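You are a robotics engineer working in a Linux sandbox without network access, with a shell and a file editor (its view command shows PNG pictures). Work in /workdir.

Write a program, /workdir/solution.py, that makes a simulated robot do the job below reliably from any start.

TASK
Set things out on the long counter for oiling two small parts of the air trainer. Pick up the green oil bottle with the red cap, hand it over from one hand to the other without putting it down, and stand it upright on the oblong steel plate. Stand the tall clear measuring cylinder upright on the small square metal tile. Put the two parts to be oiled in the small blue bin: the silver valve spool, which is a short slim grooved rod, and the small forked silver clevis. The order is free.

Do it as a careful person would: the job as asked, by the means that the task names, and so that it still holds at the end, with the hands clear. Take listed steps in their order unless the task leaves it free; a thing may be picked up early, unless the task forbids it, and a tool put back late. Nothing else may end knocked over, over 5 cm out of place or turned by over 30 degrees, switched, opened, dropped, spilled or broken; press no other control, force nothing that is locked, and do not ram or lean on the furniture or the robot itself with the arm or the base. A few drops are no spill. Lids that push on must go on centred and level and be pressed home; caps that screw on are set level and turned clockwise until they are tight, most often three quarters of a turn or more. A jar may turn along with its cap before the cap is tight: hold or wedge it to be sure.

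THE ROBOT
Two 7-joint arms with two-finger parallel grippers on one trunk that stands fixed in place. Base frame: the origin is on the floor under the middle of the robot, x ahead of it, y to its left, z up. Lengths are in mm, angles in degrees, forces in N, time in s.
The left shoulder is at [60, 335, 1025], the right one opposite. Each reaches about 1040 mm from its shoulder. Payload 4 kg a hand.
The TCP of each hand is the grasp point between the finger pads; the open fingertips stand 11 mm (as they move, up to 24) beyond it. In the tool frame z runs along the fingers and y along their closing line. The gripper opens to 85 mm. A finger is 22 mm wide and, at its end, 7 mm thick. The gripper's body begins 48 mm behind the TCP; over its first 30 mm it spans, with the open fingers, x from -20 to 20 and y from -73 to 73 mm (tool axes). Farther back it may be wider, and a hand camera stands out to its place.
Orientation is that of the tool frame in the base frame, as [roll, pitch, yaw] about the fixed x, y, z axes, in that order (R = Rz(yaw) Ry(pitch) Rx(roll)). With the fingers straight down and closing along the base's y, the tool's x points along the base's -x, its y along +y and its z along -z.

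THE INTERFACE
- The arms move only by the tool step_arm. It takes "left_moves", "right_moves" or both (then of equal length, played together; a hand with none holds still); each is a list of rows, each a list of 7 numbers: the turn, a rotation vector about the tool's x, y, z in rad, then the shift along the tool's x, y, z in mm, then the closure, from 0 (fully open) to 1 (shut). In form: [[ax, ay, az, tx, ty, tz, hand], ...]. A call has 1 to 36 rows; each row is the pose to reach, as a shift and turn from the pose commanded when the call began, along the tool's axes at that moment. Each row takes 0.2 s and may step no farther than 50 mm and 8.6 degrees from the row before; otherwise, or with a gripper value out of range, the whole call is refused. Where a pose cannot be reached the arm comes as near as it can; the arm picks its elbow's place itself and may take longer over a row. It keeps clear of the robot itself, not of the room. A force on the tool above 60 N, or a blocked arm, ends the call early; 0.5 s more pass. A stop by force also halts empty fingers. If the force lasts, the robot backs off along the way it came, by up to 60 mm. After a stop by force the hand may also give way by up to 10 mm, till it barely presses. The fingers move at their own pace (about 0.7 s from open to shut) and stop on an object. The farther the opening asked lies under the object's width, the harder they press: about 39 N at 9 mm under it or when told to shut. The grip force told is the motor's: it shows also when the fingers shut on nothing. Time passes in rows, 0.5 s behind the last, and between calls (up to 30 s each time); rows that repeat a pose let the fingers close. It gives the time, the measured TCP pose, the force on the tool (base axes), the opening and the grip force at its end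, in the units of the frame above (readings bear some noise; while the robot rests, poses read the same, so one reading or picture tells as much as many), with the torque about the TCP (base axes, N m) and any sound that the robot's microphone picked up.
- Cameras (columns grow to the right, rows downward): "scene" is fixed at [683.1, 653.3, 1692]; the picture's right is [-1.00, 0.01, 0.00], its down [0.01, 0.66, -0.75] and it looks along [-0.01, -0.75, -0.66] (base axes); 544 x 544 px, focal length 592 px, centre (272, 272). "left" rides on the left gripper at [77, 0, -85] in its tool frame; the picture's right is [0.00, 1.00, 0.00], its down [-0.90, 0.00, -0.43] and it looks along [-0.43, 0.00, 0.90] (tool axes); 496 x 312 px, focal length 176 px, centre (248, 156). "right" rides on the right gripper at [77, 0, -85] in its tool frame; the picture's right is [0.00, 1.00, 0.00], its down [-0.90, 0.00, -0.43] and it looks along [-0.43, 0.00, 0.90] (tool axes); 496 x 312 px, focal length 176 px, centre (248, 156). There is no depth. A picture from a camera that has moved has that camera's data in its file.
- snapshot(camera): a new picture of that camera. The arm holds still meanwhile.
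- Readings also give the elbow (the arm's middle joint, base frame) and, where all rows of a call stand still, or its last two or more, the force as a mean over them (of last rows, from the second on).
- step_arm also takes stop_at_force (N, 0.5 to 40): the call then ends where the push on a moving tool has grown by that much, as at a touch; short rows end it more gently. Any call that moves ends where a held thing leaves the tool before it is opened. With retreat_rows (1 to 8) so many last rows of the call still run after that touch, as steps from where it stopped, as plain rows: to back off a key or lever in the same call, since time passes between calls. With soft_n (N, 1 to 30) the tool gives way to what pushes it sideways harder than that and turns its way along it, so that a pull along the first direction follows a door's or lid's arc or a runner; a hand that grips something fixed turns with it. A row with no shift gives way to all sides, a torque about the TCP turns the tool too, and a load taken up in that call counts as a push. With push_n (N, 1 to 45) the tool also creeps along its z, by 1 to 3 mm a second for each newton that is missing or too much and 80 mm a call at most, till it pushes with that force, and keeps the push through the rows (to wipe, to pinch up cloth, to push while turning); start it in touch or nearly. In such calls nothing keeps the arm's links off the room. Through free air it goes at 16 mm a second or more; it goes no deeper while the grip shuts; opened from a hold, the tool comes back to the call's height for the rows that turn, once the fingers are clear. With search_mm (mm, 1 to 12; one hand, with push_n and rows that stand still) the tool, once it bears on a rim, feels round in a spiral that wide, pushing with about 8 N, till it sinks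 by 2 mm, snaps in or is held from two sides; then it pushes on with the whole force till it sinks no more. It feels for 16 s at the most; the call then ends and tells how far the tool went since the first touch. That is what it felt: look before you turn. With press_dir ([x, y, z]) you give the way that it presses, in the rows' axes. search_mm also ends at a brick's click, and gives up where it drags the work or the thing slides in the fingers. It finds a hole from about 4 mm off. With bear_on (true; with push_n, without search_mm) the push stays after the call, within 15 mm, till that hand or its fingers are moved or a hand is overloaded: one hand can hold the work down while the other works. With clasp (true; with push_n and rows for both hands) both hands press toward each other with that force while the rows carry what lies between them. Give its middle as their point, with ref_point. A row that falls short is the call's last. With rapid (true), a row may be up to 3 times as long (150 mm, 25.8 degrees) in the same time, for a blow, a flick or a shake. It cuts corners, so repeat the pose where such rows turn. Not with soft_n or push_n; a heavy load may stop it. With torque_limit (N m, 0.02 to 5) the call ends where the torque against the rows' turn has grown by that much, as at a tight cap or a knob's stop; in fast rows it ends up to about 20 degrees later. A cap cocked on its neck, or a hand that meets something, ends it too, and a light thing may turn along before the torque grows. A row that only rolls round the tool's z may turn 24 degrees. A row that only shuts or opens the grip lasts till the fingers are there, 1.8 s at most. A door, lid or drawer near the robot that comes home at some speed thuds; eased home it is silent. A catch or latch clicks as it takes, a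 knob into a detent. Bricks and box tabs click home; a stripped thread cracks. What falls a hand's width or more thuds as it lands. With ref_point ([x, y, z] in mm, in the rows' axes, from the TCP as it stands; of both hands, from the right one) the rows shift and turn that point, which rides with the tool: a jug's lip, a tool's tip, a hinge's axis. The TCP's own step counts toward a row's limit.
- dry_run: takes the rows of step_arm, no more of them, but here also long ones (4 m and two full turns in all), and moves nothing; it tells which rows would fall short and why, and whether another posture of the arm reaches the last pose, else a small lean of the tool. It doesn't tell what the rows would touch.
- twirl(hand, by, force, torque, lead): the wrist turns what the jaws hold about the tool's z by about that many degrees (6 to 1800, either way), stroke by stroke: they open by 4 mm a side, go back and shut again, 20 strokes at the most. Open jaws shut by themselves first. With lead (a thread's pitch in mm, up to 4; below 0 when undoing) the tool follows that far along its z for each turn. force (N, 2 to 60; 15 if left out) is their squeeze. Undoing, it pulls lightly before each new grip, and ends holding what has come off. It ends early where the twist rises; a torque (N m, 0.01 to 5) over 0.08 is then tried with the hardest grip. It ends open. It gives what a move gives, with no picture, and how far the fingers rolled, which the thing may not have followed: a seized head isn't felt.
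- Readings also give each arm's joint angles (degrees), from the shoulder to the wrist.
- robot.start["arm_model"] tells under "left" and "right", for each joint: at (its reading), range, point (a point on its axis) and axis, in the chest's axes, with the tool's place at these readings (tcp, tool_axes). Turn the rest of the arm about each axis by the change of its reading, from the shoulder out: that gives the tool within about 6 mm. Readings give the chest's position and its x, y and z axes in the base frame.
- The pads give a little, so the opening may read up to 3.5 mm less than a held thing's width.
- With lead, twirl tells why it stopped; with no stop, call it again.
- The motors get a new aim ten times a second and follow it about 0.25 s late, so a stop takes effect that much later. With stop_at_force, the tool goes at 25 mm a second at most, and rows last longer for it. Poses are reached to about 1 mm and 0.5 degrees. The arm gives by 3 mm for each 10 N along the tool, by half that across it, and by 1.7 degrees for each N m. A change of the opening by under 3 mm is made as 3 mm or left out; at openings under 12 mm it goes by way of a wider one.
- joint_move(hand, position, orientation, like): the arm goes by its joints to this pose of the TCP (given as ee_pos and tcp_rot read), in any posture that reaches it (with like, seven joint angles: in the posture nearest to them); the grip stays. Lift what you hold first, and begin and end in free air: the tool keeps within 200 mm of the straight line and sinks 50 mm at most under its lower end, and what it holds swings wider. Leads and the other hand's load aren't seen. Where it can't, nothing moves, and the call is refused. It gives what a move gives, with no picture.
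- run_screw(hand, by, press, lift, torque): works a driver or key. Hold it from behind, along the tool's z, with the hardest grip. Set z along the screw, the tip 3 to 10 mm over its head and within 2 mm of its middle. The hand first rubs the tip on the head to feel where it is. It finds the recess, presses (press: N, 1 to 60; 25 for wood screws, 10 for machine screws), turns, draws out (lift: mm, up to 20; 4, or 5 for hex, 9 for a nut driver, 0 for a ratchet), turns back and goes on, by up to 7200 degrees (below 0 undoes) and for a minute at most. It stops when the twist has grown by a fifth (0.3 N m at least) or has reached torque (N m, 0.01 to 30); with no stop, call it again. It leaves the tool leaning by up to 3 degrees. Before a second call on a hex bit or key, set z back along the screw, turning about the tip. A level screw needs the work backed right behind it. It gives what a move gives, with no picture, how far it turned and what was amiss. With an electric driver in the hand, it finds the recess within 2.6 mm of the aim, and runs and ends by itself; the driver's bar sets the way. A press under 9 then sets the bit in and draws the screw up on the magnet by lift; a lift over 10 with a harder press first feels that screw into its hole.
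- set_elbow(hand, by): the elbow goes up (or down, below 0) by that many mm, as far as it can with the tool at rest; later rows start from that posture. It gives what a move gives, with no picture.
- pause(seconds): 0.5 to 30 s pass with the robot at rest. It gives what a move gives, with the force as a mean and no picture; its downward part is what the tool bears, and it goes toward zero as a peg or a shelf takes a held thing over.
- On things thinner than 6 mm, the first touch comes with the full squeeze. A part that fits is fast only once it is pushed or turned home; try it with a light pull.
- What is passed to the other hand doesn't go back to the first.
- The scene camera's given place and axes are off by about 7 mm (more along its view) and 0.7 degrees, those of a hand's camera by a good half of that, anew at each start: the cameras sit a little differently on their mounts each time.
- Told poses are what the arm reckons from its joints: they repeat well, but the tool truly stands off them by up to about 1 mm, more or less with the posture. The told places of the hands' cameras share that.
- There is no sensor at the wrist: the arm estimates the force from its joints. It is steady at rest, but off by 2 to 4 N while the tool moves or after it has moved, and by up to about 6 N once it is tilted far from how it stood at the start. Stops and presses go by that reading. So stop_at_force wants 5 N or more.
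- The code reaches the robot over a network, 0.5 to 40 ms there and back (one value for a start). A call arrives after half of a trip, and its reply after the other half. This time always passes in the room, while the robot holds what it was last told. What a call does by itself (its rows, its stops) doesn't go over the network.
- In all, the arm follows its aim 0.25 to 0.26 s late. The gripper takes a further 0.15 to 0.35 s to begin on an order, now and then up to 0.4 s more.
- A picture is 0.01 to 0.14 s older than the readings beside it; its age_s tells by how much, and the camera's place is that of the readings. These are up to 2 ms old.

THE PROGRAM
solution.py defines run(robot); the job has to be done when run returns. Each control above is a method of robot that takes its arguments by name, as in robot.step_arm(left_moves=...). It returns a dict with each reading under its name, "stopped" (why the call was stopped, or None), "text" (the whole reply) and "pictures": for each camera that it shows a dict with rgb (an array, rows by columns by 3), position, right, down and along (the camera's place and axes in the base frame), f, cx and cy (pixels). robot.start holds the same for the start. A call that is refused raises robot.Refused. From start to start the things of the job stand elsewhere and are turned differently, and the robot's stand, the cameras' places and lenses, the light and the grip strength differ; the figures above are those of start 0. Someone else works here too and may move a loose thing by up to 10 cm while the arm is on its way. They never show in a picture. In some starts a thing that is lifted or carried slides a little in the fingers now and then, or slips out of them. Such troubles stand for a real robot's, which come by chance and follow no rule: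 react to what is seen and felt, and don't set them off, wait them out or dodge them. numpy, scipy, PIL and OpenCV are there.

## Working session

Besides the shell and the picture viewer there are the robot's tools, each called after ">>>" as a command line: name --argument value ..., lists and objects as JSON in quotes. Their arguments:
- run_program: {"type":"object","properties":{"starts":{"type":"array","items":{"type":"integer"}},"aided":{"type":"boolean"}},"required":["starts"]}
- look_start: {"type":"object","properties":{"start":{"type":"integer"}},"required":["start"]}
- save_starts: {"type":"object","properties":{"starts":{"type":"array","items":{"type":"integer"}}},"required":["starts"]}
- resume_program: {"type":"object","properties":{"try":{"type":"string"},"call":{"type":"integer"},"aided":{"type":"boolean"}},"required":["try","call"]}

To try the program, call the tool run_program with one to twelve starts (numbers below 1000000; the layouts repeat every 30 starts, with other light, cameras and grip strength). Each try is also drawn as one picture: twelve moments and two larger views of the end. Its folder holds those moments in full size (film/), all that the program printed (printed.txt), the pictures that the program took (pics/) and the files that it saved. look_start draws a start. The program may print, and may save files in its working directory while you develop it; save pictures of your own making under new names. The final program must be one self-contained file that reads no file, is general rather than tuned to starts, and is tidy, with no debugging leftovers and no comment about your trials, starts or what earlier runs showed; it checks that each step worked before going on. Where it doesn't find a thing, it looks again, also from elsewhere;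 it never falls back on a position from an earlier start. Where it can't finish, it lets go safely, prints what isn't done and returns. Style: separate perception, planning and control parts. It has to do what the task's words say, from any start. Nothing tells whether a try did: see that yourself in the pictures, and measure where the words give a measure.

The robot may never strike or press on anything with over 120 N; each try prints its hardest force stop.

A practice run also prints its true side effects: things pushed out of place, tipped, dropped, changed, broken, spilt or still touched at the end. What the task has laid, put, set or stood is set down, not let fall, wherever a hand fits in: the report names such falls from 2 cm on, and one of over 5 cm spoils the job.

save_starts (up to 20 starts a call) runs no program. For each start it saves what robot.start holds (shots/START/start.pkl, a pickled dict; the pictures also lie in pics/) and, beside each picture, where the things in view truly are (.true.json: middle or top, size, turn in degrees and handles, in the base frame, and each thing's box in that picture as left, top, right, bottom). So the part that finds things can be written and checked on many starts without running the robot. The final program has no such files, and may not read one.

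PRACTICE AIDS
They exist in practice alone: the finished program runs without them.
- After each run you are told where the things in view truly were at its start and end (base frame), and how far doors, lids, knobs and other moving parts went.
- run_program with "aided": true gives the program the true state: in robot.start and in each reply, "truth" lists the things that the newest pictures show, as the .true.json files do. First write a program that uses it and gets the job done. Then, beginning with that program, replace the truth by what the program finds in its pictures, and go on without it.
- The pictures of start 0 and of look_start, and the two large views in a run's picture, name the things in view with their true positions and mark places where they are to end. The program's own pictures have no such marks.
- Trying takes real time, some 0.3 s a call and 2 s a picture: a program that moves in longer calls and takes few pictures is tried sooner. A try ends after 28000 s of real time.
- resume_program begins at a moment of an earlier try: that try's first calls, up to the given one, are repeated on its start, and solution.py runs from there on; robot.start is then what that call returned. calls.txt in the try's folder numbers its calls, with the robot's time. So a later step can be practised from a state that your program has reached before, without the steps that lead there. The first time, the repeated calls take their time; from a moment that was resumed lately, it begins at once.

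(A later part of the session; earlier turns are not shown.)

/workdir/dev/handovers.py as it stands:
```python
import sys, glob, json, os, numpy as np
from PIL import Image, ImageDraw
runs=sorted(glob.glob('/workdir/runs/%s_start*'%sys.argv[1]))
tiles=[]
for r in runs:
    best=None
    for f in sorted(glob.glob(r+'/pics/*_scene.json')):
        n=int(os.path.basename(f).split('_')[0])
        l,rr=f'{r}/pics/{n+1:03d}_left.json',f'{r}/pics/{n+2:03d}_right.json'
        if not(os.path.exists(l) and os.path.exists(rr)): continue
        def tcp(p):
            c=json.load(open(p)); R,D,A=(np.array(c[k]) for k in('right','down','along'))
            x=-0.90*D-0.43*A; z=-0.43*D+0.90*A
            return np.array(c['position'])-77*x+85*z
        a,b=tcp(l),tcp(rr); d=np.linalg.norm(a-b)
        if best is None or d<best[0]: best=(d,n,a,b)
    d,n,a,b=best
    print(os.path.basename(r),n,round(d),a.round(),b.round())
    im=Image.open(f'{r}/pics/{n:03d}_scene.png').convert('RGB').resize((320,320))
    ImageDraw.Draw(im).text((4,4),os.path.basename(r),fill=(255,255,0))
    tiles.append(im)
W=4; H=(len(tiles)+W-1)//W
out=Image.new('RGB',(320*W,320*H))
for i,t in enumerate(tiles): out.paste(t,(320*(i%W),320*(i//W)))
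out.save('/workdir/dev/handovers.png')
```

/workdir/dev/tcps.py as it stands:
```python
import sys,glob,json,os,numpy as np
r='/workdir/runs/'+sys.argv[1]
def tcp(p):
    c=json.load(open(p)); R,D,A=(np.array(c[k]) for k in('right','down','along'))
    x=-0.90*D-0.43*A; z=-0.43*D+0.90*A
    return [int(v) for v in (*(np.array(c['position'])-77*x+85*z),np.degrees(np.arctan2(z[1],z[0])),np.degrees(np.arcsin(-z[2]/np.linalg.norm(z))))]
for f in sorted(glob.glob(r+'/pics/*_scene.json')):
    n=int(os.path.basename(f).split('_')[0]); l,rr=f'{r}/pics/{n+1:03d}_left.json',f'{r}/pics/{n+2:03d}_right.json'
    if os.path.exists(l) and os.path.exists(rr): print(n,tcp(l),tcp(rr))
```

View /workdir/dev/handovers.png

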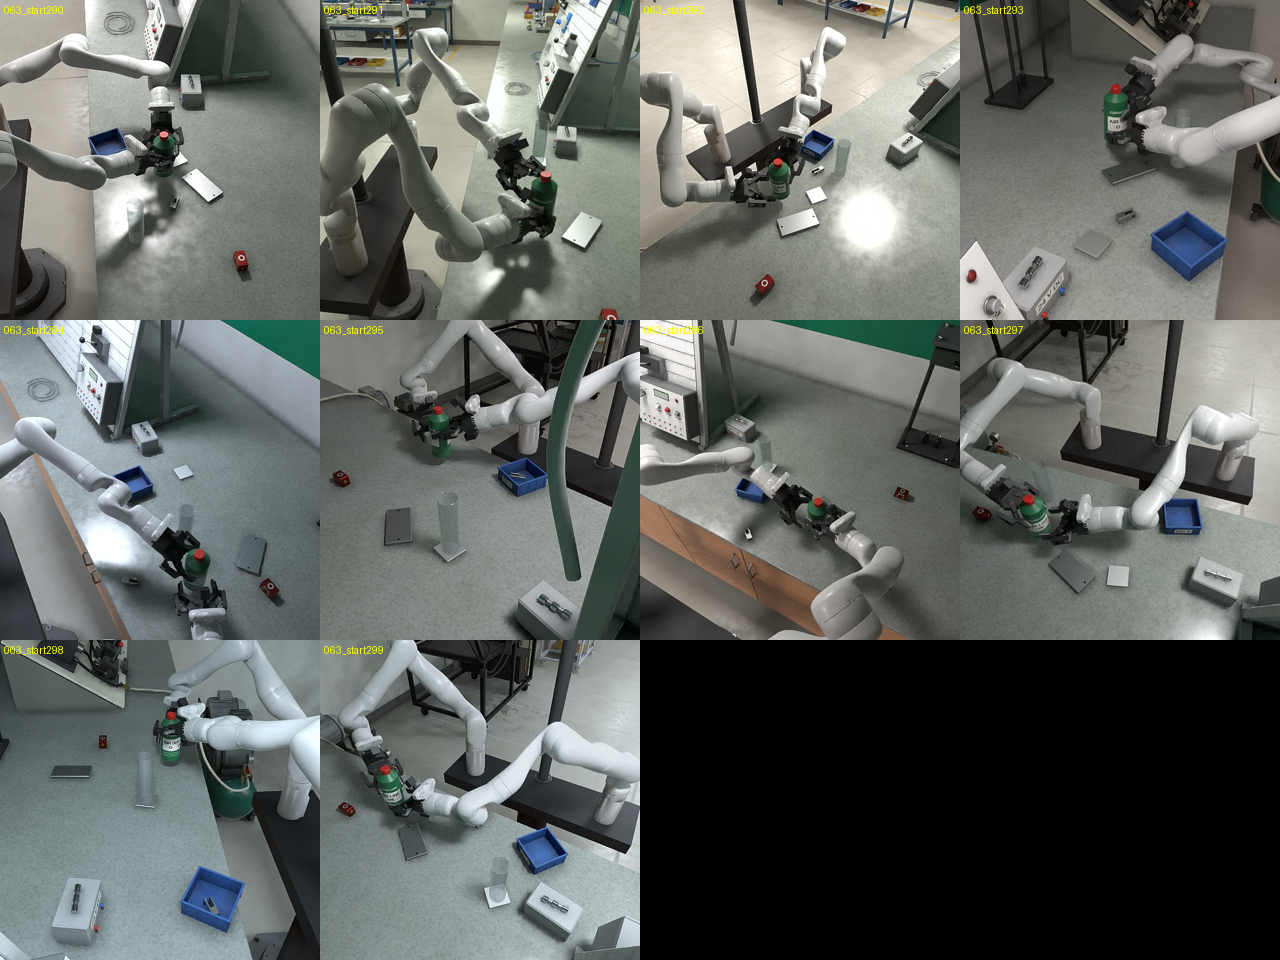

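>>> run_program --starts '[300,301,302,303,304,305,306,307,308,309]' --aided false

```text
start 300: the program ran to its end; ended at 540 s after 489 calls; force stops 0; side effects: none; picture: runs/064_start300/film.png
truly, at the start (base frame, mm): air tool oil can middle [477.0, -425.0, 985.0], turned 146.0 degrees; steel slide plate middle [858.0, -147.0, 906.0], turned -132.0 degrees; measuring cylinder middle [646.0, -442.0, 985.0], turned 151.0 degrees; polished metal tile middle [902.0, 62.0, 904.0], turned -130.0 degrees; valve spool middle [827.0, 270.0, 983.0], turned -90.0 degrees; bin blue top [473.0, 41.0, 903.0], turned 14.0 degrees; rod clevis middle [540.0, -170.0, 910.0], turned -34.0 degrees; parts bin middle [473.0, 41.0, 925.0], turned 14.0 degrees
truly, at the end (base frame, mm): air tool oil can middle [857.0, -146.0, 997.0], turned 136.0 degrees; steel slide plate middle [858.0, -147.0, 906.0], turned -132.0 degrees; measuring cylinder middle [899.0, 60.0, 994.0], turned -154.0 degrees; polished metal tile middle [902.0, 62.0, 904.0], turned -130.0 degrees; valve spool middle [452.0, 36.0, 911.0], turned -76.0 degrees; bin blue top [473.0, 41.0, 903.0], turned 14.0 degrees; rod clevis middle [488.0, 39.0, 913.0], turned -31.0 degrees; counter reset button middle [703.0, 420.0, 1108.0], slid to -0.0 (shut 0.0, open 5.0); relay box stop button middle [703.0, 475.0, 1108.0], slid to -0.0 (shut 0.0, open 5.0); relay box start button middle [703.0, 530.0, 1108.0], slid to -0.0 (shut 0.0, open 5.0); relay box power switch middle [709.0, 610.0, 1148.0], turned to 0.0 degrees (shut 0.0, open 90.0)
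truly, parts that move: counter reset button slides from 0 (shut) to 5 (open) mm: -0 at the start, -0 to -0 on the way, -0 at the end; relay box stop button slides from 0 (shut) to 5 (open) mm: -0 at the start, -0 to -0 on the way, -0 at the end; relay box start button slides from 0 (shut) to 5 (open) mm: -0 at the start, -0 to -0 on the way, -0 at the end; relay box power switch turns from 0 (shut) to 90 (open) degrees: 0 at the start, 0 to 0 on the way, 0 at the end; fourth cupboard right door turns from 0 (shut) to 100 (open) degrees: 0 at the start, 0 to 0 on the way, 0 at the end; fourth cupboard left door turns from 0 (shut) to 100 (open) degrees: 0 at the start, 0 to 0 on the way, 0 at the end
Planning anew: the left hand has no hold of the clevis.
Planning anew: the clevis isn't where it was.
Planning anew: the left hand has no hold of the clevis.
Planning anew: the left hand has no hold of the spool.

start 301: the program ran to its end; ended at 317 s after 300 calls; force stops 0; side effects: none; picture: runs/064_start301/film.png
truly, at the start (base frame, mm): air tool oil can middle [774.0, -285.0, 985.0], turned -71.0 degrees; steel slide plate middle [883.0, -119.0, 906.0], turned 22.0 degrees; measuring cylinder middle [606.0, 44.0, 985.0], turned 35.0 degrees; polished metal tile middle [856.0, 67.0, 904.0], turned 80.0 degrees; valve spool middle [879.0, 320.0, 983.0], turned -90.0 degrees; bin blue top [719.0, 206.0, 903.0], turned -86.0 degrees; rod clevis middle [607.0, -262.0, 910.0], turned -138.0 degrees
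truly, at the end (base frame, mm): air tool oil can middle [884.0, -119.0, 997.0], turned -142.0 degrees; steel slide plate middle [883.0, -119.0, 906.0], turned 22.0 degrees; measuring cylinder middle [858.0, 66.0, 994.0], turned 35.0 degrees; polished metal tile middle [856.0, 67.0, 904.0], turned 80.0 degrees; valve spool middle [700.0, 202.0, 911.0], turned -88.0 degrees; bin blue top [719.0, 205.0, 903.0], turned -86.0 degrees; rod clevis middle [733.0, 194.0, 913.0], turned -130.0 degrees; counter reset button middle [703.0, 470.0, 1108.0], slid to -0.0 (shut 0.0, open 5.0); relay box stop button middle [703.0, 525.0, 1108.0], slid to -0.0 (shut 0.0, open 5.0); relay box start button middle [703.0, 580.0, 1108.0], slid to -0.0 (shut 0.0, open 5.0)
truly, parts that move: counter reset button slides from 0 (shut) to 5 (open) mm: -0 at the start, -0 to -0 on the way, -0 at the end; relay box stop button slides from 0 (shut) to 5 (open) mm: -0 at the start, -0 to -0 on the way, -0 at the end; relay box start button slides from 0 (shut) to 5 (open) mm: -0 at the start, -0 to -0 on the way, -0 at the end; fourth cupboard right door turns from 0 (shut) to 100 (open) degrees: 0 at the start, 0 to 0 on the way, 0 at the end

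start 302: the program ran to its end; ended at 396 s after 372 calls; force stops 0; side effects: none; picture: runs/064_start302/film.png
truly, at the start (base frame, mm): air tool oil can middle [857.0, -612.0, 985.0], turned 74.0 degrees; steel slide plate middle [945.0, -418.0, 906.0], turned 38.0 degrees; measuring cylinder middle [736.0, -249.0, 985.0], turned 36.0 degrees; polished metal tile middle [835.0, -234.0, 904.0], turned 58.0 degrees; valve spool middle [902.0, 270.0, 983.0], turned -90.0 degrees; bin blue top [649.0, 178.0, 903.0], turned 100.0 degrees; rod clevis middle [584.0, -103.0, 910.0], turned -122.0 degrees; parts bin middle [649.0, 178.0, 925.0], turned 100.0 degrees
truly, at the end (base frame, mm): air tool oil can middle [941.0, -418.0, 997.0], turned -36.0 degrees; steel slide plate middle [945.0, -418.0, 906.0], turned 38.0 degrees; measuring cylinder middle [833.0, -234.0, 994.0], turned 33.0 degrees; polished metal tile middle [835.0, -234.0, 904.0], turned 58.0 degrees; valve spool middle [644.0, 179.0, 911.0], turned -126.0 degrees; bin blue top [649.0, 178.0, 903.0], turned 100.0 degrees; rod clevis middle [662.0, 167.0, 913.0], turned -125.0 degrees
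truly, parts that move: counter reset button slides from 0 (shut) to 5 (open) mm: -0 at the start, -0 to -0 on the way, -0 at the end; shock absorber rod slides from 0 (shut) to 23 (open) mm: -0 at the start, -0 to -0 on the way, -0 at the end; relay box power switch turns from 0 (shut) to 90 (open) degrees: 0 at the start, 0 to 0 on the way, 0 at the end; air trainer valve lever turns from -28 (shut) to 28 (open) degrees: -28 at the start, -28 to -28 on the way, -28 at the end; fourth cupboard left door turns from 0 (shut) to 100 (open) degrees: 0 at the start, 0 to 0 on the way, 0 at the end

start 303: the program ran to its end; ended at 340 s after 305 calls; force stops 0; side effects: none; picture: runs/064_start303/film.png
truly, at the start (base frame, mm): air tool oil can middle [494.0, -510.0, 985.0], turned 101.0 degrees; steel slide plate middle [736.0, -282.0, 906.0], turned -66.0 degrees; measuring cylinder middle [694.0, -413.0, 985.0], turned 49.0 degrees; polished metal tile middle [871.0, -58.0, 904.0], turned -85.0 degrees; valve spool middle [780.0, 189.0, 983.0], turned -90.0 degrees; bin blue top [592.0, 115.0, 903.0], turned 20.0 degrees; rod clevis middle [543.0, -280.0, 910.0], turned -36.0 degrees; parts bin middle [592.0, 115.0, 925.0], turned 20.0 degrees
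truly, at the end (base frame, mm): air tool oil can middle [736.0, -282.0, 997.0], turned 15.0 degrees; steel slide plate middle [736.0, -282.0, 906.0], turned -66.0 degrees; measuring cylinder middle [872.0, -58.0, 994.0], turned 52.0 degrees; polished metal tile middle [871.0, -58.0, 904.0], turned -85.0 degrees; valve spool middle [553.0, 98.0, 911.0], turned -70.0 degrees; bin blue top [592.0, 115.0, 903.0], turned 20.0 degrees; rod clevis middle [608.0, 114.0, 913.0], turned -26.0 degrees; counter reset button middle [703.0, 470.0, 1108.0], slid to -0.0 (shut 0.0, open 5.0); relay box stop button middle [703.0, 525.0, 1108.0], slid to -0.0 (shut 0.0, open 5.0); relay box start button middle [703.0, 580.0, 1108.0], slid to -0.0 (shut 0.0, open 5.0)
truly, parts that move: counter reset button slides from 0 (shut) to 5 (open) mm: -0 at the start, -0 to -0 on the way, -0 at the end; relay box stop button slides from 0 (shut) to 5 (open) mm: -0 at the start, -0 to -0 on the way, -0 at the end; relay box start button slides from 0 (shut) to 5 (open) mm: -0 at the start, -0 to -0 on the way, -0 at the end; air motor lever turns from -28 (shut) to 28 (open) degrees: 0 at the start, 0 to 0 on the way, 0 at the end; fourth cupboard right door turns from 0 (shut) to 100 (open) degrees: 0 at the start, 0 to 0 on the way, 0 at the end

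start 304: the program ran to its end; ended at 428 s after 382 calls; force stops 0; side effects: none; picture: runs/064_start304/film.png
truly, at the start (base frame, mm): air tool oil can middle [563.0, -516.0, 985.0], turned 12.0 degrees; steel slide plate middle [765.0, -349.0, 906.0], turned 123.0 degrees; measuring cylinder middle [508.0, -18.0, 985.0], turned 150.0 degrees; polished metal tile middle [880.0, -7.0, 904.0], turned -112.0 degrees; valve spool middle [860.0, 320.0, 983.0], turned -90.0 degrees; bin blue top [639.0, 173.0, 903.0], turned 126.0 degrees; rod clevis middle [775.0, 78.0, 910.0], turned -100.0 degrees; parts bin middle [639.0, 173.0, 925.0], turned 126.0 degrees
truly, at the end (base frame, mm): air tool oil can middle [765.0, -347.0, 997.0], turned -4.0 degrees; steel slide plate middle [765.0, -349.0, 906.0], turned 122.0 degrees; measuring cylinder middle [880.0, -6.0, 994.0], turned 148.0 degrees; polished metal tile middle [880.0, -7.0, 904.0], turned -112.0 degrees; valve spool middle [621.0, 175.0, 911.0], turned -98.0 degrees; bin blue top [639.0, 173.0, 903.0], turned 126.0 degrees; rod clevis middle [655.0, 171.0, 913.0], turned -98.0 degrees; counter reset button middle [703.0, 470.0, 1108.0], slid to -0.0 (shut 0.0, open 5.0); relay box stop button middle [703.0, 525.0, 1108.0], slid to -0.0 (shut 0.0, open 5.0); relay box start button middle [703.0, 580.0, 1108.0], slid to -0.0 (shut 0.0, open 5.0)
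truly, parts that move: counter reset button slides from 0 (shut) to 5 (open) mm: -0 at the start, -0 to -0 on the way, -0 at the end; relay box stop button slides from 0 (shut) to 5 (open) mm: -0 at the start, -0 to -0 on the way, -0 at the end; relay box start button slides from 0 (shut) to 5 (open) mm: -0 at the start, -0 to -0 on the way, -0 at the end; air motor lever turns from -28 (shut) to 28 (open) degrees: 0 at the start, 0 to 0 on the way, 0 at the end
Planning anew: the load has slid too far in the left hand.
Planning anew: the load has slid too far in the right hand.

start 305: the program ran to its end; ended at 398 s after 377 calls; force stops 0; side effects: none; picture: runs/064_start305/film.png
truly, at the start (base frame, mm): air tool oil can middle [481.0, -211.0, 985.0], turned 128.0 degrees; steel slide plate middle [821.0, -142.0, 906.0], turned -23.0 degrees; measuring cylinder middle [640.0, -366.0, 985.0], turned 56.0 degrees; polished metal tile middle [832.0, 184.0, 904.0], turned -128.0 degrees; valve spool middle [832.0, 370.0, 983.0], turned -90.0 degrees; bin blue top [620.0, 130.0, 903.0], turned 175.0 degrees; rod clevis middle [463.0, 76.0, 910.0], turned -169.0 degrees; parts bin middle [620.0, 130.0, 925.0], turned 175.0 degrees; counter reset button middle [703.0, 520.0, 1108.0], slid to -0.0 (shut 0.0, open 5.0)
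truly, at the end (base frame, mm): air tool oil can middle [820.0, -141.0, 997.0], turned 6.0 degrees; steel slide plate middle [821.0, -142.0, 906.0], turned -23.0 degrees; measuring cylinder middle [833.0, 184.0, 994.0], turned 93.0 degrees; polished metal tile middle [832.0, 184.0, 904.0], turned -128.0 degrees; valve spool middle [618.0, 93.0, 911.0], turned -5.0 degrees; bin blue top [620.0, 130.0, 903.0], turned 175.0 degrees; rod clevis middle [622.0, 129.0, 913.0], turned 175.0 degrees; counter reset button middle [703.0, 520.0, 1108.0], slid to -0.0 (shut 0.0, open 5.0); relay box stop button middle [703.0, 575.0, 1108.0], slid to -0.0 (shut 0.0, open 5.0); relay box start button middle [703.0, 630.0, 1108.0], slid to -0.0 (shut 0.0, open 5.0)
truly, parts that move: counter reset button slides from 0 (shut) to 5 (open) mm: -0 at the start, -0 to -0 on the way, -0 at the end; relay box stop button slides from 0 (shut) to 5 (open) mm: -0 at the start, -0 to -0 on the way, -0 at the end; relay box start button slides from 0 (shut) to 5 (open) mm: -0 at the start, -0 to -0 on the way, -0 at the end; relay box power switch turns from 0 (shut) to 90 (open) degrees: 0 at the start, 0 to 0 on the way, 0 at the end; air trainer valve lever turns from -28 (shut) to 28 (open) degrees: -28 at the start, -28 to -28 on the way, -28 at the end
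Planning anew: the left hand has no hold of the clevis.

start 306: the program ran to its end; ended at 372 s after 347 calls; force stops 0; side effects: none; picture: runs/064_start306/film.png
truly, at the start (base frame, mm): air tool oil can middle [545.0, -572.0, 985.0], turned -22.0 degrees; steel slide plate middle [701.0, -252.0, 906.0], turned 170.0 degrees; measuring cylinder middle [475.0, -455.0, 985.0], turned 160.0 degrees; polished metal tile middle [867.0, -40.0, 904.0], turned -99.0 degrees; valve spool middle [780.0, 217.0, 983.0], turned -90.0 degrees; bin blue top [499.0, -129.0, 903.0], turned 101.0 degrees; rod clevis middle [468.0, -8.0, 910.0], turned -74.0 degrees; parts bin middle [499.0, -129.0, 925.0], turned 101.0 degrees
truly, at the end (base frame, mm): air tool oil can middle [702.0, -252.0, 997.0], turned -22.0 degrees; steel slide plate middle [701.0, -252.0, 906.0], turned 170.0 degrees; measuring cylinder middle [868.0, -40.0, 994.0], turned -168.0 degrees; polished metal tile middle [867.0, -40.0, 904.0], turned -99.0 degrees; valve spool middle [495.0, -111.0, 911.0], turned -168.0 degrees; bin blue top [499.0, -129.0, 903.0], turned 101.0 degrees; rod clevis middle [506.0, -146.0, 913.0], turned -34.0 degrees; counter reset button middle [703.0, 470.0, 1108.0], slid to -0.0 (shut 0.0, open 5.0); relay box stop button middle [703.0, 525.0, 1108.0], slid to -0.0 (shut 0.0, open 5.0); relay box start button middle [703.0, 580.0, 1108.0], slid to -0.0 (shut 0.0, open 5.0)
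truly, parts that move: counter reset button slides from 0 (shut) to 5 (open) mm: -0 at the start, -0 to -0 on the way, -0 at the end; relay box stop button slides from 0 (shut) to 5 (open) mm: -0 at the start, -0 to -0 on the way, -0 at the end; relay box start button slides from 0 (shut) to 5 (open) mm: -0 at the start, -0 to -0 on the way, -0 at the end; air motor lever turns from -28 (shut) to 28 (open) degrees: 0 at the start, 0 to 0 on the way, 0 at the end; fourth cupboard right door turns from 0 (shut) to 100 (open) degrees: 0 at the start, 0 to 0 on the way, 0 at the end
Planning anew: the load has slid too far in the left hand.

start 307: the program ran to its end; ended at 302 s after 293 calls; force stops 0; side effects: none; picture: runs/064_start307/film.png
truly, at the start (base frame, mm): air tool oil can middle [710.0, -389.0, 985.0], turned 22.0 degrees; steel slide plate middle [699.0, -172.0, 906.0], turned 85.0 degrees; measuring cylinder middle [452.0, -401.0, 985.0], turned 15.0 degrees; polished metal tile middle [599.0, -185.0, 904.0], turned -87.0 degrees; valve spool middle [670.0, 320.0, 983.0], turned -90.0 degrees; bin blue top [476.0, -3.0, 903.0], turned -99.0 degrees; rod clevis middle [563.0, 104.0, 910.0], turned 53.0 degrees; parts bin middle [476.0, -3.0, 925.0], turned -99.0 degrees
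truly, at the end (base frame, mm): air tool oil can middle [698.0, -172.0, 997.0], turned 102.0 degrees; steel slide plate middle [699.0, -172.0, 906.0], turned 85.0 degrees; measuring cylinder middle [600.0, -185.0, 994.0], turned 48.0 degrees; polished metal tile middle [599.0, -185.0, 904.0], turned -86.0 degrees; valve spool middle [461.0, 16.0, 911.0], turned -145.0 degrees; bin blue top [476.0, -3.0, 903.0], turned -99.0 degrees; rod clevis middle [480.0, -14.0, 913.0], turned 34.0 degrees; counter reset button middle [703.0, 470.0, 1108.0], slid to -0.0 (shut 0.0, open 5.0); relay box stop button middle [703.0, 525.0, 1108.0], slid to -0.0 (shut 0.0, open 5.0); relay box start button middle [703.0, 580.0, 1108.0], slid to -0.0 (shut 0.0, open 5.0); power supply box middle [666.0, 321.0, 937.0], turned -98.0 degrees; valve body middle [670.0, -480.0, 917.0], turned -90.0 degrees
truly, parts that move: counter reset button slides from 0 (shut) to 5 (open) mm: -0 at the start, -0 to -0 on the way, -0 at the end; relay box stop button slides from 0 (shut) to 5 (open) mm: -0 at the start, -0 to -0 on the way, -0 at the end; relay box start button slides from 0 (shut) to 5 (open) mm: -0 at the start, -0 to -0 on the way, -0 at the end

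start 308: the program ran to its end; ended at 335 s after 304 calls; force stops 0; side effects: none; picture: runs/064_start308/film.png
truly, at the start (base frame, mm): air tool oil can middle [516.0, -622.0, 985.0], turned 129.0 degrees; steel slide plate middle [829.0, -177.0, 906.0], turned -115.0 degrees; measuring cylinder middle [720.0, -420.0, 985.0], turned 112.0 degrees; polished metal tile middle [685.0, -150.0, 904.0], turned 104.0 degrees; valve spool middle [830.0, 203.0, 983.0], turned -90.0 degrees; bin blue top [536.0, -64.0, 903.0], turned 87.0 degrees; rod clevis middle [758.0, -35.0, 910.0], turned -57.0 degrees; parts bin middle [536.0, -64.0, 925.0], turned 87.0 degrees
truly, at the end (base frame, mm): air tool oil can middle [830.0, -177.0, 997.0], turned -58.0 degrees; steel slide plate middle [829.0, -177.0, 906.0], turned -115.0 degrees; measuring cylinder middle [684.0, -150.0, 994.0], turned 136.0 degrees; polished metal tile middle [685.0, -150.0, 904.0], turned 104.0 degrees; valve spool middle [530.0, -70.0, 911.0], turned -49.0 degrees; bin blue top [536.0, -64.0, 903.0], turned 87.0 degrees; rod clevis middle [548.0, -55.0, 913.0], turned -49.0 degrees; counter reset button middle [753.0, 420.0, 1108.0], slid to -0.0 (shut 0.0, open 5.0)
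truly, parts that move: counter reset button slides from 0 (shut) to 5 (open) mm: -0 at the start, -0 to -0 on the way, -0 at the end; fifth cupboard left door turns from 0 (shut) to 100 (open) degrees: 0 at the start, 0 to 0 on the way, 0 at the end; relay box stop button slides from 0 (shut) to 5 (open) mm: -0 at the start, -0 to -0 on the way, -0 at the end

start 309: the program ran to its end; ended at 311 s after 283 calls; force stops 0; side effects: none; picture: runs/064_start309/film.png
truly, at the start (base frame, mm): air tool oil can middle [633.0, -407.0, 985.0], turned 45.0 degrees; steel slide plate middle [897.0, -154.0, 906.0], turned 149.0 degrees; measuring cylinder middle [503.0, -158.0, 985.0], turned 126.0 degrees; polished metal tile middle [636.0, -3.0, 904.0], turned -132.0 degrees; valve spool middle [707.0, 320.0, 983.0], turned -90.0 degrees; bin blue top [572.0, 153.0, 903.0], turned -96.0 degrees; rod clevis middle [540.0, -27.0, 910.0], turned 20.0 degrees; parts bin middle [572.0, 153.0, 925.0], turned -96.0 degrees; power supply box middle [703.0, 320.0, 937.0], turned -98.0 degrees
truly, at the end (base frame, mm): air tool oil can middle [897.0, -153.0, 997.0], turned -15.0 degrees; steel slide plate middle [897.0, -154.0, 906.0], turned 149.0 degrees; measuring cylinder middle [637.0, -2.0, 994.0], turned 145.0 degrees; polished metal tile middle [636.0, -3.0, 904.0], turned -132.0 degrees; valve spool middle [568.0, 126.0, 911.0], turned -6.0 degrees; bin blue top [572.0, 153.0, 903.0], turned -96.0 degrees; rod clevis middle [577.0, 166.0, 913.0], turned 38.0 degrees; counter reset button middle [703.0, 470.0, 1108.0], slid to -0.0 (shut 0.0, open 5.0); relay box stop button middle [703.0, 525.0, 1108.0], slid to -0.0 (shut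 0.0, open 5.0); relay box start button middle [703.0, 580.0, 1108.0], slid to -0.0 (shut 0.0, open 5.0); parts bin middle [572.0, 153.0, 925.0], turned -96.0 degrees
truly, parts that move: counter reset button slides from 0 (shut) to 5 (open) mm: -0 at the start, -0 to -0 on the way, -0 at the end; relay box stop button slides from 0 (shut) to 5 (open) mm: -0 at the start, -0 to -0 on the way, -0 at the end; relay box start button slides from 0 (shut) to 5 (open) mm: -0 at the start, -0 to -0 on the way, -0 at the end; fourth cupboard left door turns from 0 (shut) to 100 (open) degrees: 0 at the start, 0 to 0 on the way, 0 at the end
```

```bash
cd /workdir/dev; export OMP_NUM_THREADS=1 OPENBLAS_NUM_THREADS=1; python3 handovers.py 064; echo 295; python3 tcps.py 063_start295 | sed -n 1,64p | awk '{printf "%s | ", $0; if (NR%2==0) print ""}'
```

```text
064_start300 76 55 [ 520. -360. 1037.] [ 500. -389.  995.]
064_start301 82 54 [ 700. -240. 1038.] [ 692. -273.  996.]
064_start302 164 55 [ 639. -179. 1038.] [ 626. -211.  995.]
064_start303 85 55 [ 580. -359. 1038.] [ 566. -391.  996.]
064_start304 82 55 [ 581. -359. 1038.] [ 566. -391.  996.]
064_start305 74 53 [ 519. -180. 1040.] [ 521. -213.  998.]
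064_start306 100 56 [ 671. -101.  995.] [ 700. -122. 1039.]
064_start307 72 56 [ 613. -277.  995.] [ 640. -300. 1039.]
064_start308 89 75 [ 617. -275. 1052.] [ 638. -302.  985.]
064_start309 193 55 [ 699. -240. 1039.] [ 693. -274.  996.]
295
25 [360, 379, 1229, -15, 55] [350, -500, 1230, 10, 54] | 29 [581, 237, 1139, -17, 48] [350, -500, 1230, 9, 54] | 
33 [589, -64, 1065, -36, 36] [350, -500, 1230, 9, 54] | 37 [530, -178, 1039, -46, 32] [350, -501, 1230, 9, 54] | 
41 [560, -209, 1013, -47, 32] [350, -500, 1230, 9, 54] | 49 [580, -231, 1023, -47, 32] [350, -500, 1230, 10, 54] | 
53 [628, -198, 1044, -46, 32] [350, -500, 1230, 10, 54] | 57 [705, -144, 1044, -43, 31] [350, -500, 1230, 9, 54] | 
61 [778, -94, 1044, -41, 31] [350, -500, 1230, 10, 54] | 65 [815, -68, 1043, -40, 32] [350, -500, 1230, 9, 54] | 
69 [843, -49, 1045, -40, 31] [350, -500, 1230, 9, 54] | 73 [852, -45, 1044, -40, 31] [350, -500, 1230, 9, 54] | 
79 [852, -44, 1011, -39, 32] [350, -500, 1230, 9, 54] | 83 [852, -44, 1011, -39, 32] [350, -500, 1230, 9, 54] | 
88 [796, 3, 1056, -40, 32] [350, -500, 1230, 10, 54] | 94 [680, 10, 1008, -57, 70] [350, -500, 1230, 10, 54] | 
98 [689, -4, 961, -57, 70] [350, -500, 1230, 9, 54] | 105 [695, -15, 943, -54, 70] [350, -500, 1230, 10, 54] | 
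109 [585, -53, 981, -60, 69] [350, -500, 1230, 10, 54] | 113 [575, -56, 980, -59, 70] [350, -500, 1230, 10, 54] | 
117 [562, -60, 981, -61, 69] [350, -500, 1230, 10, 54] | 121 [553, -64, 981, -61, 69] [350, -500, 1230, 10, 54] | 
125 [540, -68, 981, -60, 70] [350, -500, 1230, 10, 54] | 129 [530, -71, 980, -62, 70] [350, -500, 1230, 10, 54] | 
133 [519, -75, 981, -61, 69] [350, -500, 1230, 10, 54] | 137 [508, -80, 981, -63, 69] [350, -500, 1230, 10, 54] | 
141 [475, -90, 981, -64, 70] [350, -500, 1230, 10, 54] | 147 [475, -90, 1006, -64, 69] [350, -500, 1230, 9, 54] | 
152 [519, -214, 989, -51, 47] [350, -500, 1230, 10, 54] | 156 [489, -327, 1019, -56, 22] [350, -500, 1230, 10, 54] | 
160 [515, -366, 1001, -56, 22] [350, -500, 1230, 9, 54] | 167 [532, -393, 1015, -56, 22] [350, -500, 1230, 10, 54] | 
171 [567, -367, 1043, -51, 21] [350, -500, 1230, 9, 54] | 174 [567, -367, 1043, -51, 21] [350, -500, 1230, 10, 54] | 
180 [518, -305, 1074, -51, 21] [350, -500, 1230, 10, 54] | 183 [518, -305, 1074, -51, 21] [350, -500, 1230, 9, 54] | 
187 [521, -304, 1019, -53, 21] [350, -500, 1230, 10, 54] | 191 [548, -341, 1000, -53, 22] [350, -500, 1230, 9, 54] | 
198 [567, -368, 1015, -53, 21] [350, -500, 1230, 10, 54] | 202 [579, -359, 1038, -64, 22] [350, -500, 1230, 10, 54] | 
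206 [579, -359, 1038, -64, 22] [321, -788, 1196, -63, 45] | 210 [579, -359, 1038, -64, 22] [447, -879, 1255, -53, 15] | 
214 [579, -359, 1038, -64, 22] [602, -684, 1165, -2, 15] | 218 [579, -359, 1038, -64, 22] [458, -414, 1061, 64, 17] | 
222 [579, -358, 1038, -64, 22] [545, -434, 1011, 64, 17] | 226 [579, -359, 1038, -64, 22] [564, -390, 997, 64, 17] | 
234 [545, -286, 1070, -65, 21] [580, -360, 984, 64, 17] | 240 [359, 379, 1229, -14, 54] [580, -360, 984, 64, 17] | 
244 [359, 379, 1229, -14, 54] [663, -322, 985, 49, 18] | 248 [360, 379, 1229, -14, 54] [747, -285, 986, 33, 17] | 
252 [359, 379, 1229, -14, 54] [808, -253, 985, 22, 17] | 256 [360, 379, 1229, -14, 54] [837, -241, 985, 16, 18] | 
260 [359, 379, 1229, -14, 54] [875, -223, 985, 9, 18] | 264 [360, 379, 1229, -14, 54] [885, -219, 984, 7, 17] | 
269 [359, 379, 1229, -14, 54] [885, -219, 952, 7, 17] | 273 [359, 379, 1229, -14, 54] [885, -219, 952, 7, 17] | 
278 [359, 379, 1229, -14, 54] [805, -229, 978, 7, 17] | 284 [556, 121, 1221, -17, 50] [350, -500, 1230, 9, 54] | 
288 [741, 201, 1129, -6, 50] [350, -500, 1230, 9, 54] | 292 [815, 272, 1061, 0, 49] [350, -500, 1230, 9, 54] | 
296 [847, 271, 1022, 0, 49] [350, -500, 1230, 9, 54] | 303 [870, 271, 1010, 0, 49] [350, -500, 1230, 9, 54] | 
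307 [728, 149, 1010, 27, 64] [350, -500, 1230, 9, 54] | 311 [585, 29, 1010, 52, 80] [350, -500, 1230, 9, 54] | 
```

View /workdir/dev/handovers.png

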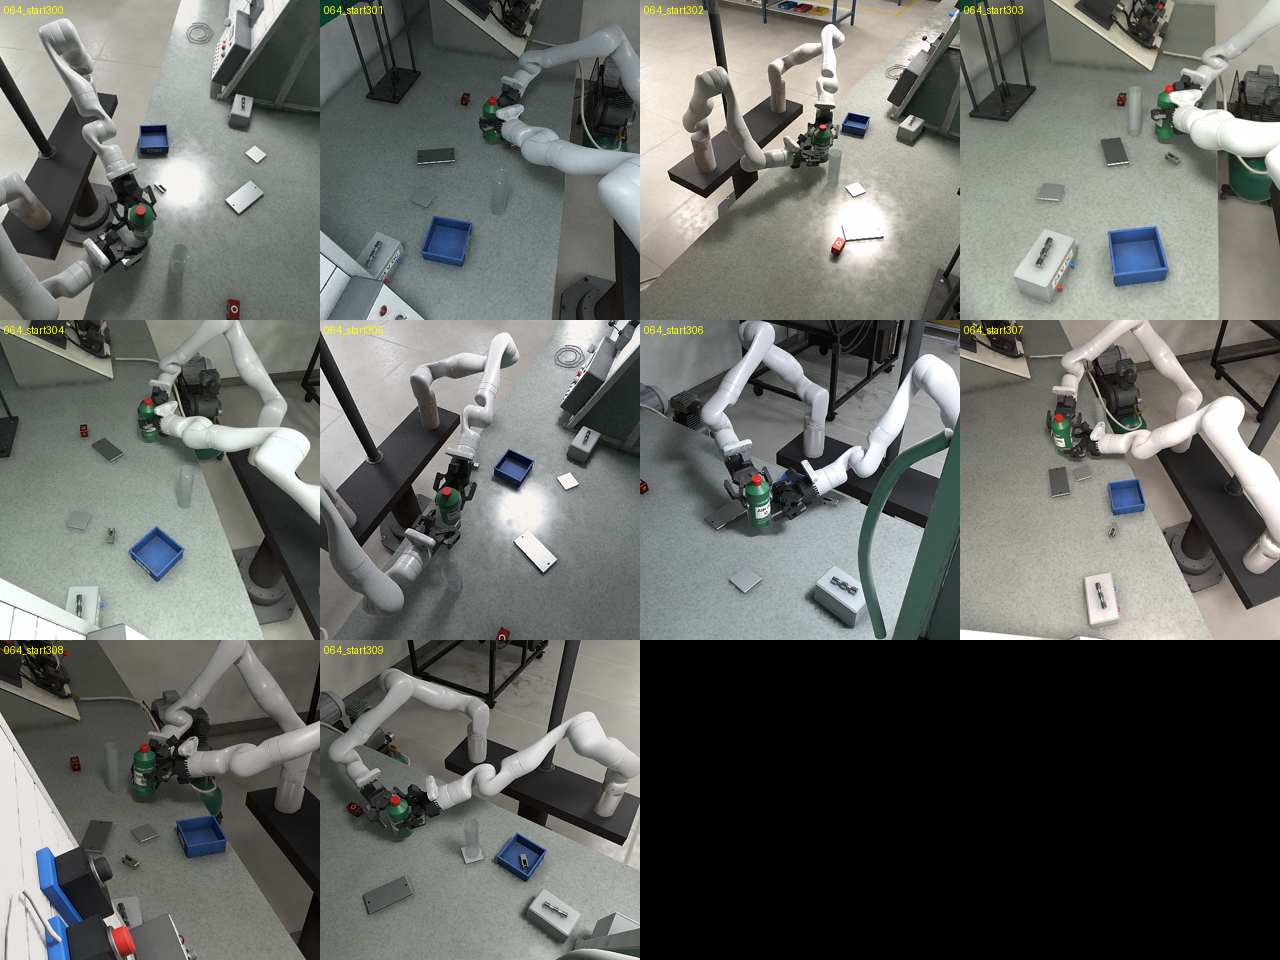

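```bash
cd /workdir; cmp solution.py dev/final_v8.py && echo "same as v8"; for d in runs/06[234]_start*; do cmp -s solution.py $d/solution.py || echo "differs: $d"; done; ls -d runs/06[234]_start* | wc -l; python3 -c "import ast;ast.parse(open('solution.py').read());print('parses')"; echo "file reads / dev leftovers:"; grep -nE "open\(|pickle|truth|\.load\(|imread|np\.load" solution.py | grep -vE "body\.load|self\.load|def load"; echo "printed:"; grep -H . runs/06[234]_start*/printed.txt | sed 's/runs\///; s/\/printed.txt//'
```

```text
same as v8
30
parses
file reads / dev leftovers:
printed:
062_start280:Planning anew: the clevis isn't where it was.
062_start281:Planning anew: the load has slid too far in the right hand.
062_start287:Planning anew: the left hand has no hold of the spool.
062_start288:Planning anew: the clevis isn't where it was.
062_start288:Planning anew: the right hand has no hold of the bottle.
063_start291:Planning anew: the clevis isn't where it was.
063_start291:Planning anew: the bin has moved, so the clevis may hang lower than reckoned.
063_start291:Planning anew: the right hand has no hold of the clevis.
063_start295:Planning anew: the load has slid too far in the left hand.
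064_start300:Planning anew: the left hand has no hold of the clevis.
064_start300:Planning anew: the clevis isn't where it was.
064_start300:Planning anew: the left hand has no hold of the clevis.
064_start300:Planning anew: the left hand has no hold of the spool.
064_start304:Planning anew: the load has slid too far in the left hand.
064_start304:Planning anew: the load has slid too far in the right hand.
064_start305:Planning anew: the left hand has no hold of the clevis.
064_start306:Planning anew: the load has slid too far in the left hand.
```

```bash
cd /workdir/dev; for s in 304 306; do echo $s; python3 tcps.py 064_start$s | sed -n 1,66p | awk '{printf "%s | ", $0; if (NR%2==0) print ""}'; echo; done
```

```text
304
24 [475, 220, 1173, -27, 43] [349, -500, 1230, 10, 54] | 28 [646, -45, 1143, -35, 35] [349, -500, 1230, 10, 54] | 
32 [589, -348, 1058, -51, 25] [349, -500, 1230, 10, 54] | 36 [523, -446, 1020, -58, 22] [349, -500, 1230, 10, 54] | 
40 [545, -486, 1000, -59, 22] [349, -500, 1230, 10, 54] | 50 [524, -451, 1015, -58, 21] [349, -500, 1230, 10, 54] | 
54 [553, -401, 1038, -62, 21] [349, -500, 1230, 10, 54] | 58 [581, -358, 1038, -64, 22] [349, -500, 1230, 10, 54] | 
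62 [581, -358, 1038, -64, 22] [321, -788, 1195, -63, 45] | 66 [581, -358, 1037, -64, 22] [448, -879, 1253, -53, 15] | 
70 [581, -358, 1038, -64, 22] [602, -683, 1164, -2, 15] | 74 [581, -358, 1038, -64, 22] [457, -413, 1061, 64, 17] | 
78 [581, -358, 1038, -64, 22] [545, -433, 1011, 64, 17] | 82 [581, -358, 1038, -64, 22] [565, -390, 996, 63, 17] | 
91 [547, -286, 1069, -64, 22] [579, -361, 984, 64, 17] | 97 [359, 380, 1229, -15, 55] [579, -361, 984, 64, 17] | 
101 [360, 380, 1229, -15, 55] [671, -355, 985, 61, 17] | 105 [360, 380, 1229, -15, 55] [716, -350, 985, 60, 17] | 
109 [360, 380, 1229, -15, 55] [750, -349, 985, 59, 17] | 113 [360, 380, 1229, -15, 55] [761, -348, 985, 58, 17] | 
121 [360, 380, 1229, -15, 55] [720, -417, 975, 58, 17] | 133 [368, 194, 1225, -25, 24] [348, -500, 1230, 9, 54] | 
137 [459, 33, 1220, -32, 17] [349, -500, 1229, 9, 54] | 141 [469, -2, 1157, -25, 22] [349, -500, 1229, 9, 54] | 
145 [432, -6, 1040, -7, 32] [349, -500, 1229, 9, 54] | 149 [475, -10, 1013, -7, 32] [349, -500, 1229, 9, 54] | 
156 [502, -16, 1023, -7, 31] [349, -500, 1229, 9, 54] | 160 [560, -14, 1045, -9, 31] [349, -500, 1229, 9, 54] | 
164 [653, -10, 1045, -9, 31] [349, -500, 1229, 9, 54] | 167 [654, -10, 1045, -9, 31] [349, -500, 1229, 9, 54] | 
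173 [582, 2, 1089, -10, 31] [349, -500, 1229, 9, 54] | 176 [582, 2, 1089, -10, 31] [349, -500, 1229, 9, 54] | 
184 [360, 380, 1230, -15, 54] [549, -414, 1098, 0, 52] | 188 [360, 380, 1230, -15, 54] [609, -169, 1049, 16, 38] | 
192 [360, 380, 1230, -15, 54] [577, -45, 1039, 28, 32] | 196 [360, 380, 1230, -15, 54] [613, -25, 1014, 28, 31] | 
203 [360, 380, 1230, -15, 54] [636, -12, 1023, 29, 32] | 207 [360, 380, 1230, -15, 54] [695, -11, 1045, 27, 32] | 
210 [360, 380, 1230, -15, 54] [695, -11, 1045, 27, 32] | 216 [360, 380, 1230, -15, 54] [631, -44, 1090, 27, 31] | 
219 [360, 380, 1230, -15, 54] [631, -44, 1090, 27, 31] | 223 [360, 380, 1230, -15, 54] [618, -45, 1039, 27, 31] | 
227 [360, 380, 1230, -15, 54] [656, -26, 1013, 27, 31] | 234 [360, 380, 1230, -15, 54] [682, -13, 1024, 27, 31] | 
238 [360, 380, 1230, -15, 54] [730, -10, 1045, 25, 31] | 242 [360, 380, 1230, -15, 54] [808, -8, 1045, 23, 31] | 
246 [360, 380, 1230, -15, 54] [851, -6, 1045, 22, 31] | 250 [360, 380, 1230, -15, 54] [874, -7, 1046, 21, 31] | 
257 [360, 380, 1230, -15, 54] [807, -33, 1049, 21, 31] | 265 [490, 339, 1174, -11, 66] [349, -500, 1229, 9, 54] | 
269 [695, 180, 1076, -11, 69] [349, -500, 1229, 9, 54] | 273 [740, 85, 1005, -10, 69] [349, -500, 1229, 9, 54] | 
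277 [757, 80, 958, -9, 69] [349, -500, 1229, 9, 54] | 284 [768, 78, 940, -9, 70] [349, -500, 1229, 9, 54] | 
288 [716, 119, 976, -8, 72] [349, -500, 1229, 9, 54] | 292 [708, 124, 978, -8, 72] [349, -500, 1229, 9, 54] | 
296 [708, 124, 977, -8, 72] [349, -500, 1229, 9, 54] | 300 [701, 131, 977, -8, 72] [349, -500, 1229, 9, 54] | 
304 [692, 138, 978, -9, 73] [349, -500, 1229, 9, 54] | 308 [683, 144, 978, -9, 73] [349, -500, 1229, 9, 54] | 
312 [674, 152, 977, -7, 74] [349, -500, 1229, 9, 54] | 316 [666, 157, 977, -8, 74] [349, -500, 1229, 9, 54] | 
320 [650, 172, 978, -7, 75] [349, -500, 1229, 9, 54] | 326 [650, 171, 1005, -8, 75] [349, -500, 1229, 9, 54] | 
331 [739, 231, 1036, -4, 67] [349, -500, 1229, 9, 54] | 335 [815, 318, 1070, 0, 60] [349, -500, 1229, 9, 54] | 

306
24 [359, 379, 1229, -15, 54] [304, -820, 1204, -66, 45] | 28 [359, 379, 1229, -15, 54] [388, -967, 1267, -62, 14] | 
32 [359, 379, 1229, -15, 54] [550, -866, 1178, -19, 12] | 36 [359, 379, 1229, -15, 54] [546, -716, 1068, 16, 21] | 
40 [359, 379, 1229, -15, 54] [484, -624, 1020, 41, 22] | 44 [359, 379, 1229, -15, 54] [522, -593, 1000, 41, 22] | 
52 [360, 379, 1229, -15, 54] [546, -574, 1016, 41, 21] | 56 [360, 379, 1229, -15, 54] [580, -528, 1039, 43, 21] | 
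60 [360, 379, 1229, -15, 54] [625, -463, 1039, 47, 21] | 64 [360, 379, 1229, -15, 54] [645, -370, 1039, 52, 22] | 
68 [360, 379, 1229, -15, 54] [662, -292, 1039, 56, 21] | 72 [360, 379, 1229, -15, 54] [671, -246, 1038, 58, 21] | 
76 [360, 379, 1229, -15, 54] [682, -201, 1039, 61, 22] | 80 [360, 379, 1229, -15, 54] [692, -155, 1038, 62, 21] | 
84 [360, 379, 1229, -15, 54] [700, -121, 1038, 65, 22] | 88 [539, 160, 1140, -29, 42] [700, -121, 1038, 65, 22] | 
92 [649, 46, 1053, -23, 28] [699, -121, 1038, 65, 22] | 96 [632, -72, 1011, -34, 17] [699, -121, 1038, 65, 22] | 
100 [671, -101, 995, -35, 17] [699, -121, 1038, 65, 22] | 109 [699, -119, 983, -35, 18] [667, -193, 1070, 65, 21] | 
116 [699, -119, 983, -35, 18] [350, -500, 1229, 9, 55] | 120 [698, -207, 985, -49, 18] [351, -500, 1229, 9, 55] | 
124 [699, -249, 983, -57, 17] [351, -500, 1229, 9, 55] | 132 [656, -182, 973, -57, 18] [350, -500, 1229, 9, 55] | 
137 [598, -197, 1070, -44, 31] [350, -500, 1229, 9, 55] | 141 [527, -301, 1056, -53, 31] [350, -500, 1229, 9, 55] | 
145 [441, -389, 1040, -62, 32] [350, -500, 1229, 9, 55] | 149 [456, -427, 1013, -62, 32] [350, -500, 1229, 9, 55] | 
156 [472, -451, 1023, -62, 31] [350, -500, 1229, 9, 55] | 160 [498, -398, 1047, -57, 31] [350, -500, 1229, 9, 55] | 
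163 [498, -398, 1047, -57, 31] [350, -500, 1229, 9, 55] | 169 [459, -338, 1091, -57, 31] [350, -500, 1229, 9, 55] | 
172 [459, -338, 1091, -57, 31] [350, -500, 1229, 9, 55] | 176 [460, -334, 1039, -58, 31] [350, -500, 1229, 9, 55] | 
180 [480, -372, 1013, -59, 31] [350, -500, 1229, 9, 55] | 187 [497, -397, 1022, -58, 31] [350, -500, 1229, 9, 55] | 
191 [524, -344, 1045, -56, 31] [350, -500, 1229, 9, 55] | 195 [567, -260, 1044, -53, 32] [350, -500, 1229, 9, 55] | 
199 [610, -177, 1044, -50, 31] [350, -500, 1229, 9, 55] | 203 [674, -129, 1044, -46, 31] [350, -500, 1229, 9, 55] | 
207 [758, -88, 1044, -43, 31] [350, -500, 1229, 9, 55] | 211 [831, -52, 1046, -40, 32] [350, -500, 1229, 9, 55] | 
215 [863, -36, 1044, -39, 31] [350, -500, 1229, 9, 55] | 222 [808, 9, 1048, -39, 31] [350, -500, 1229, 9, 55] | 
230 [359, 379, 1229, -14, 54] [500, -99, 1049, -100, 86] | 234 [359, 379, 1229, -14, 54] [463, 9, 1012, -74, 79] | 
238 [359, 379, 1229, -14, 54] [465, 2, 961, -74, 79] | 245 [359, 379, 1229, -14, 54] [465, -3, 943, -75, 79] | 
249 [359, 379, 1229, -14, 54] [475, -38, 979, -67, 80] | 253 [359, 379, 1229, -14, 54] [477, -49, 980, -60, 79] | 
257 [359, 379, 1229, -14, 54] [481, -59, 981, -57, 80] | 261 [359, 379, 1229, -14, 54] [483, -70, 979, -58, 79] | 
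265 [359, 379, 1229, -14, 54] [486, -81, 979, -52, 80] | 269 [359, 379, 1229, -14, 54] [489, -91, 980, -50, 79] | 
273 [359, 379, 1229, -14, 54] [492, -101, 980, -44, 79] | 277 [359, 379, 1229, -14, 54] [503, -144, 979, -34, 79] | 
283 [359, 379, 1229, -14, 54] [503, -143, 1006, -34, 80] | 289 [470, 113, 1100, -18, 60] [350, -500, 1229, 10, 54] | 
293 [631, 152, 1095, -7, 60] [350, -500, 1229, 10, 54] | 297 [734, 216, 1070, 0, 59] [350, -500, 1229, 10, 54] | 
301 [760, 215, 1026, 2, 60] [350, -500, 1229, 10, 54] | 308 [777, 216, 1010, 1, 59] [350, -500, 1229, 10, 54] | 
312 [656, 74, 1011, -33, 72] [350, -500, 1229, 10, 54] | 316 [565, -29, 982, -59, 82] [350, -500, 1229, 10, 54] | 
320 [551, -47, 974, -60, 83] [350, -500, 1229, 10, 54] | 324 [544, -55, 973, -69, 84] [350, -500, 1229, 10, 54] | 
```

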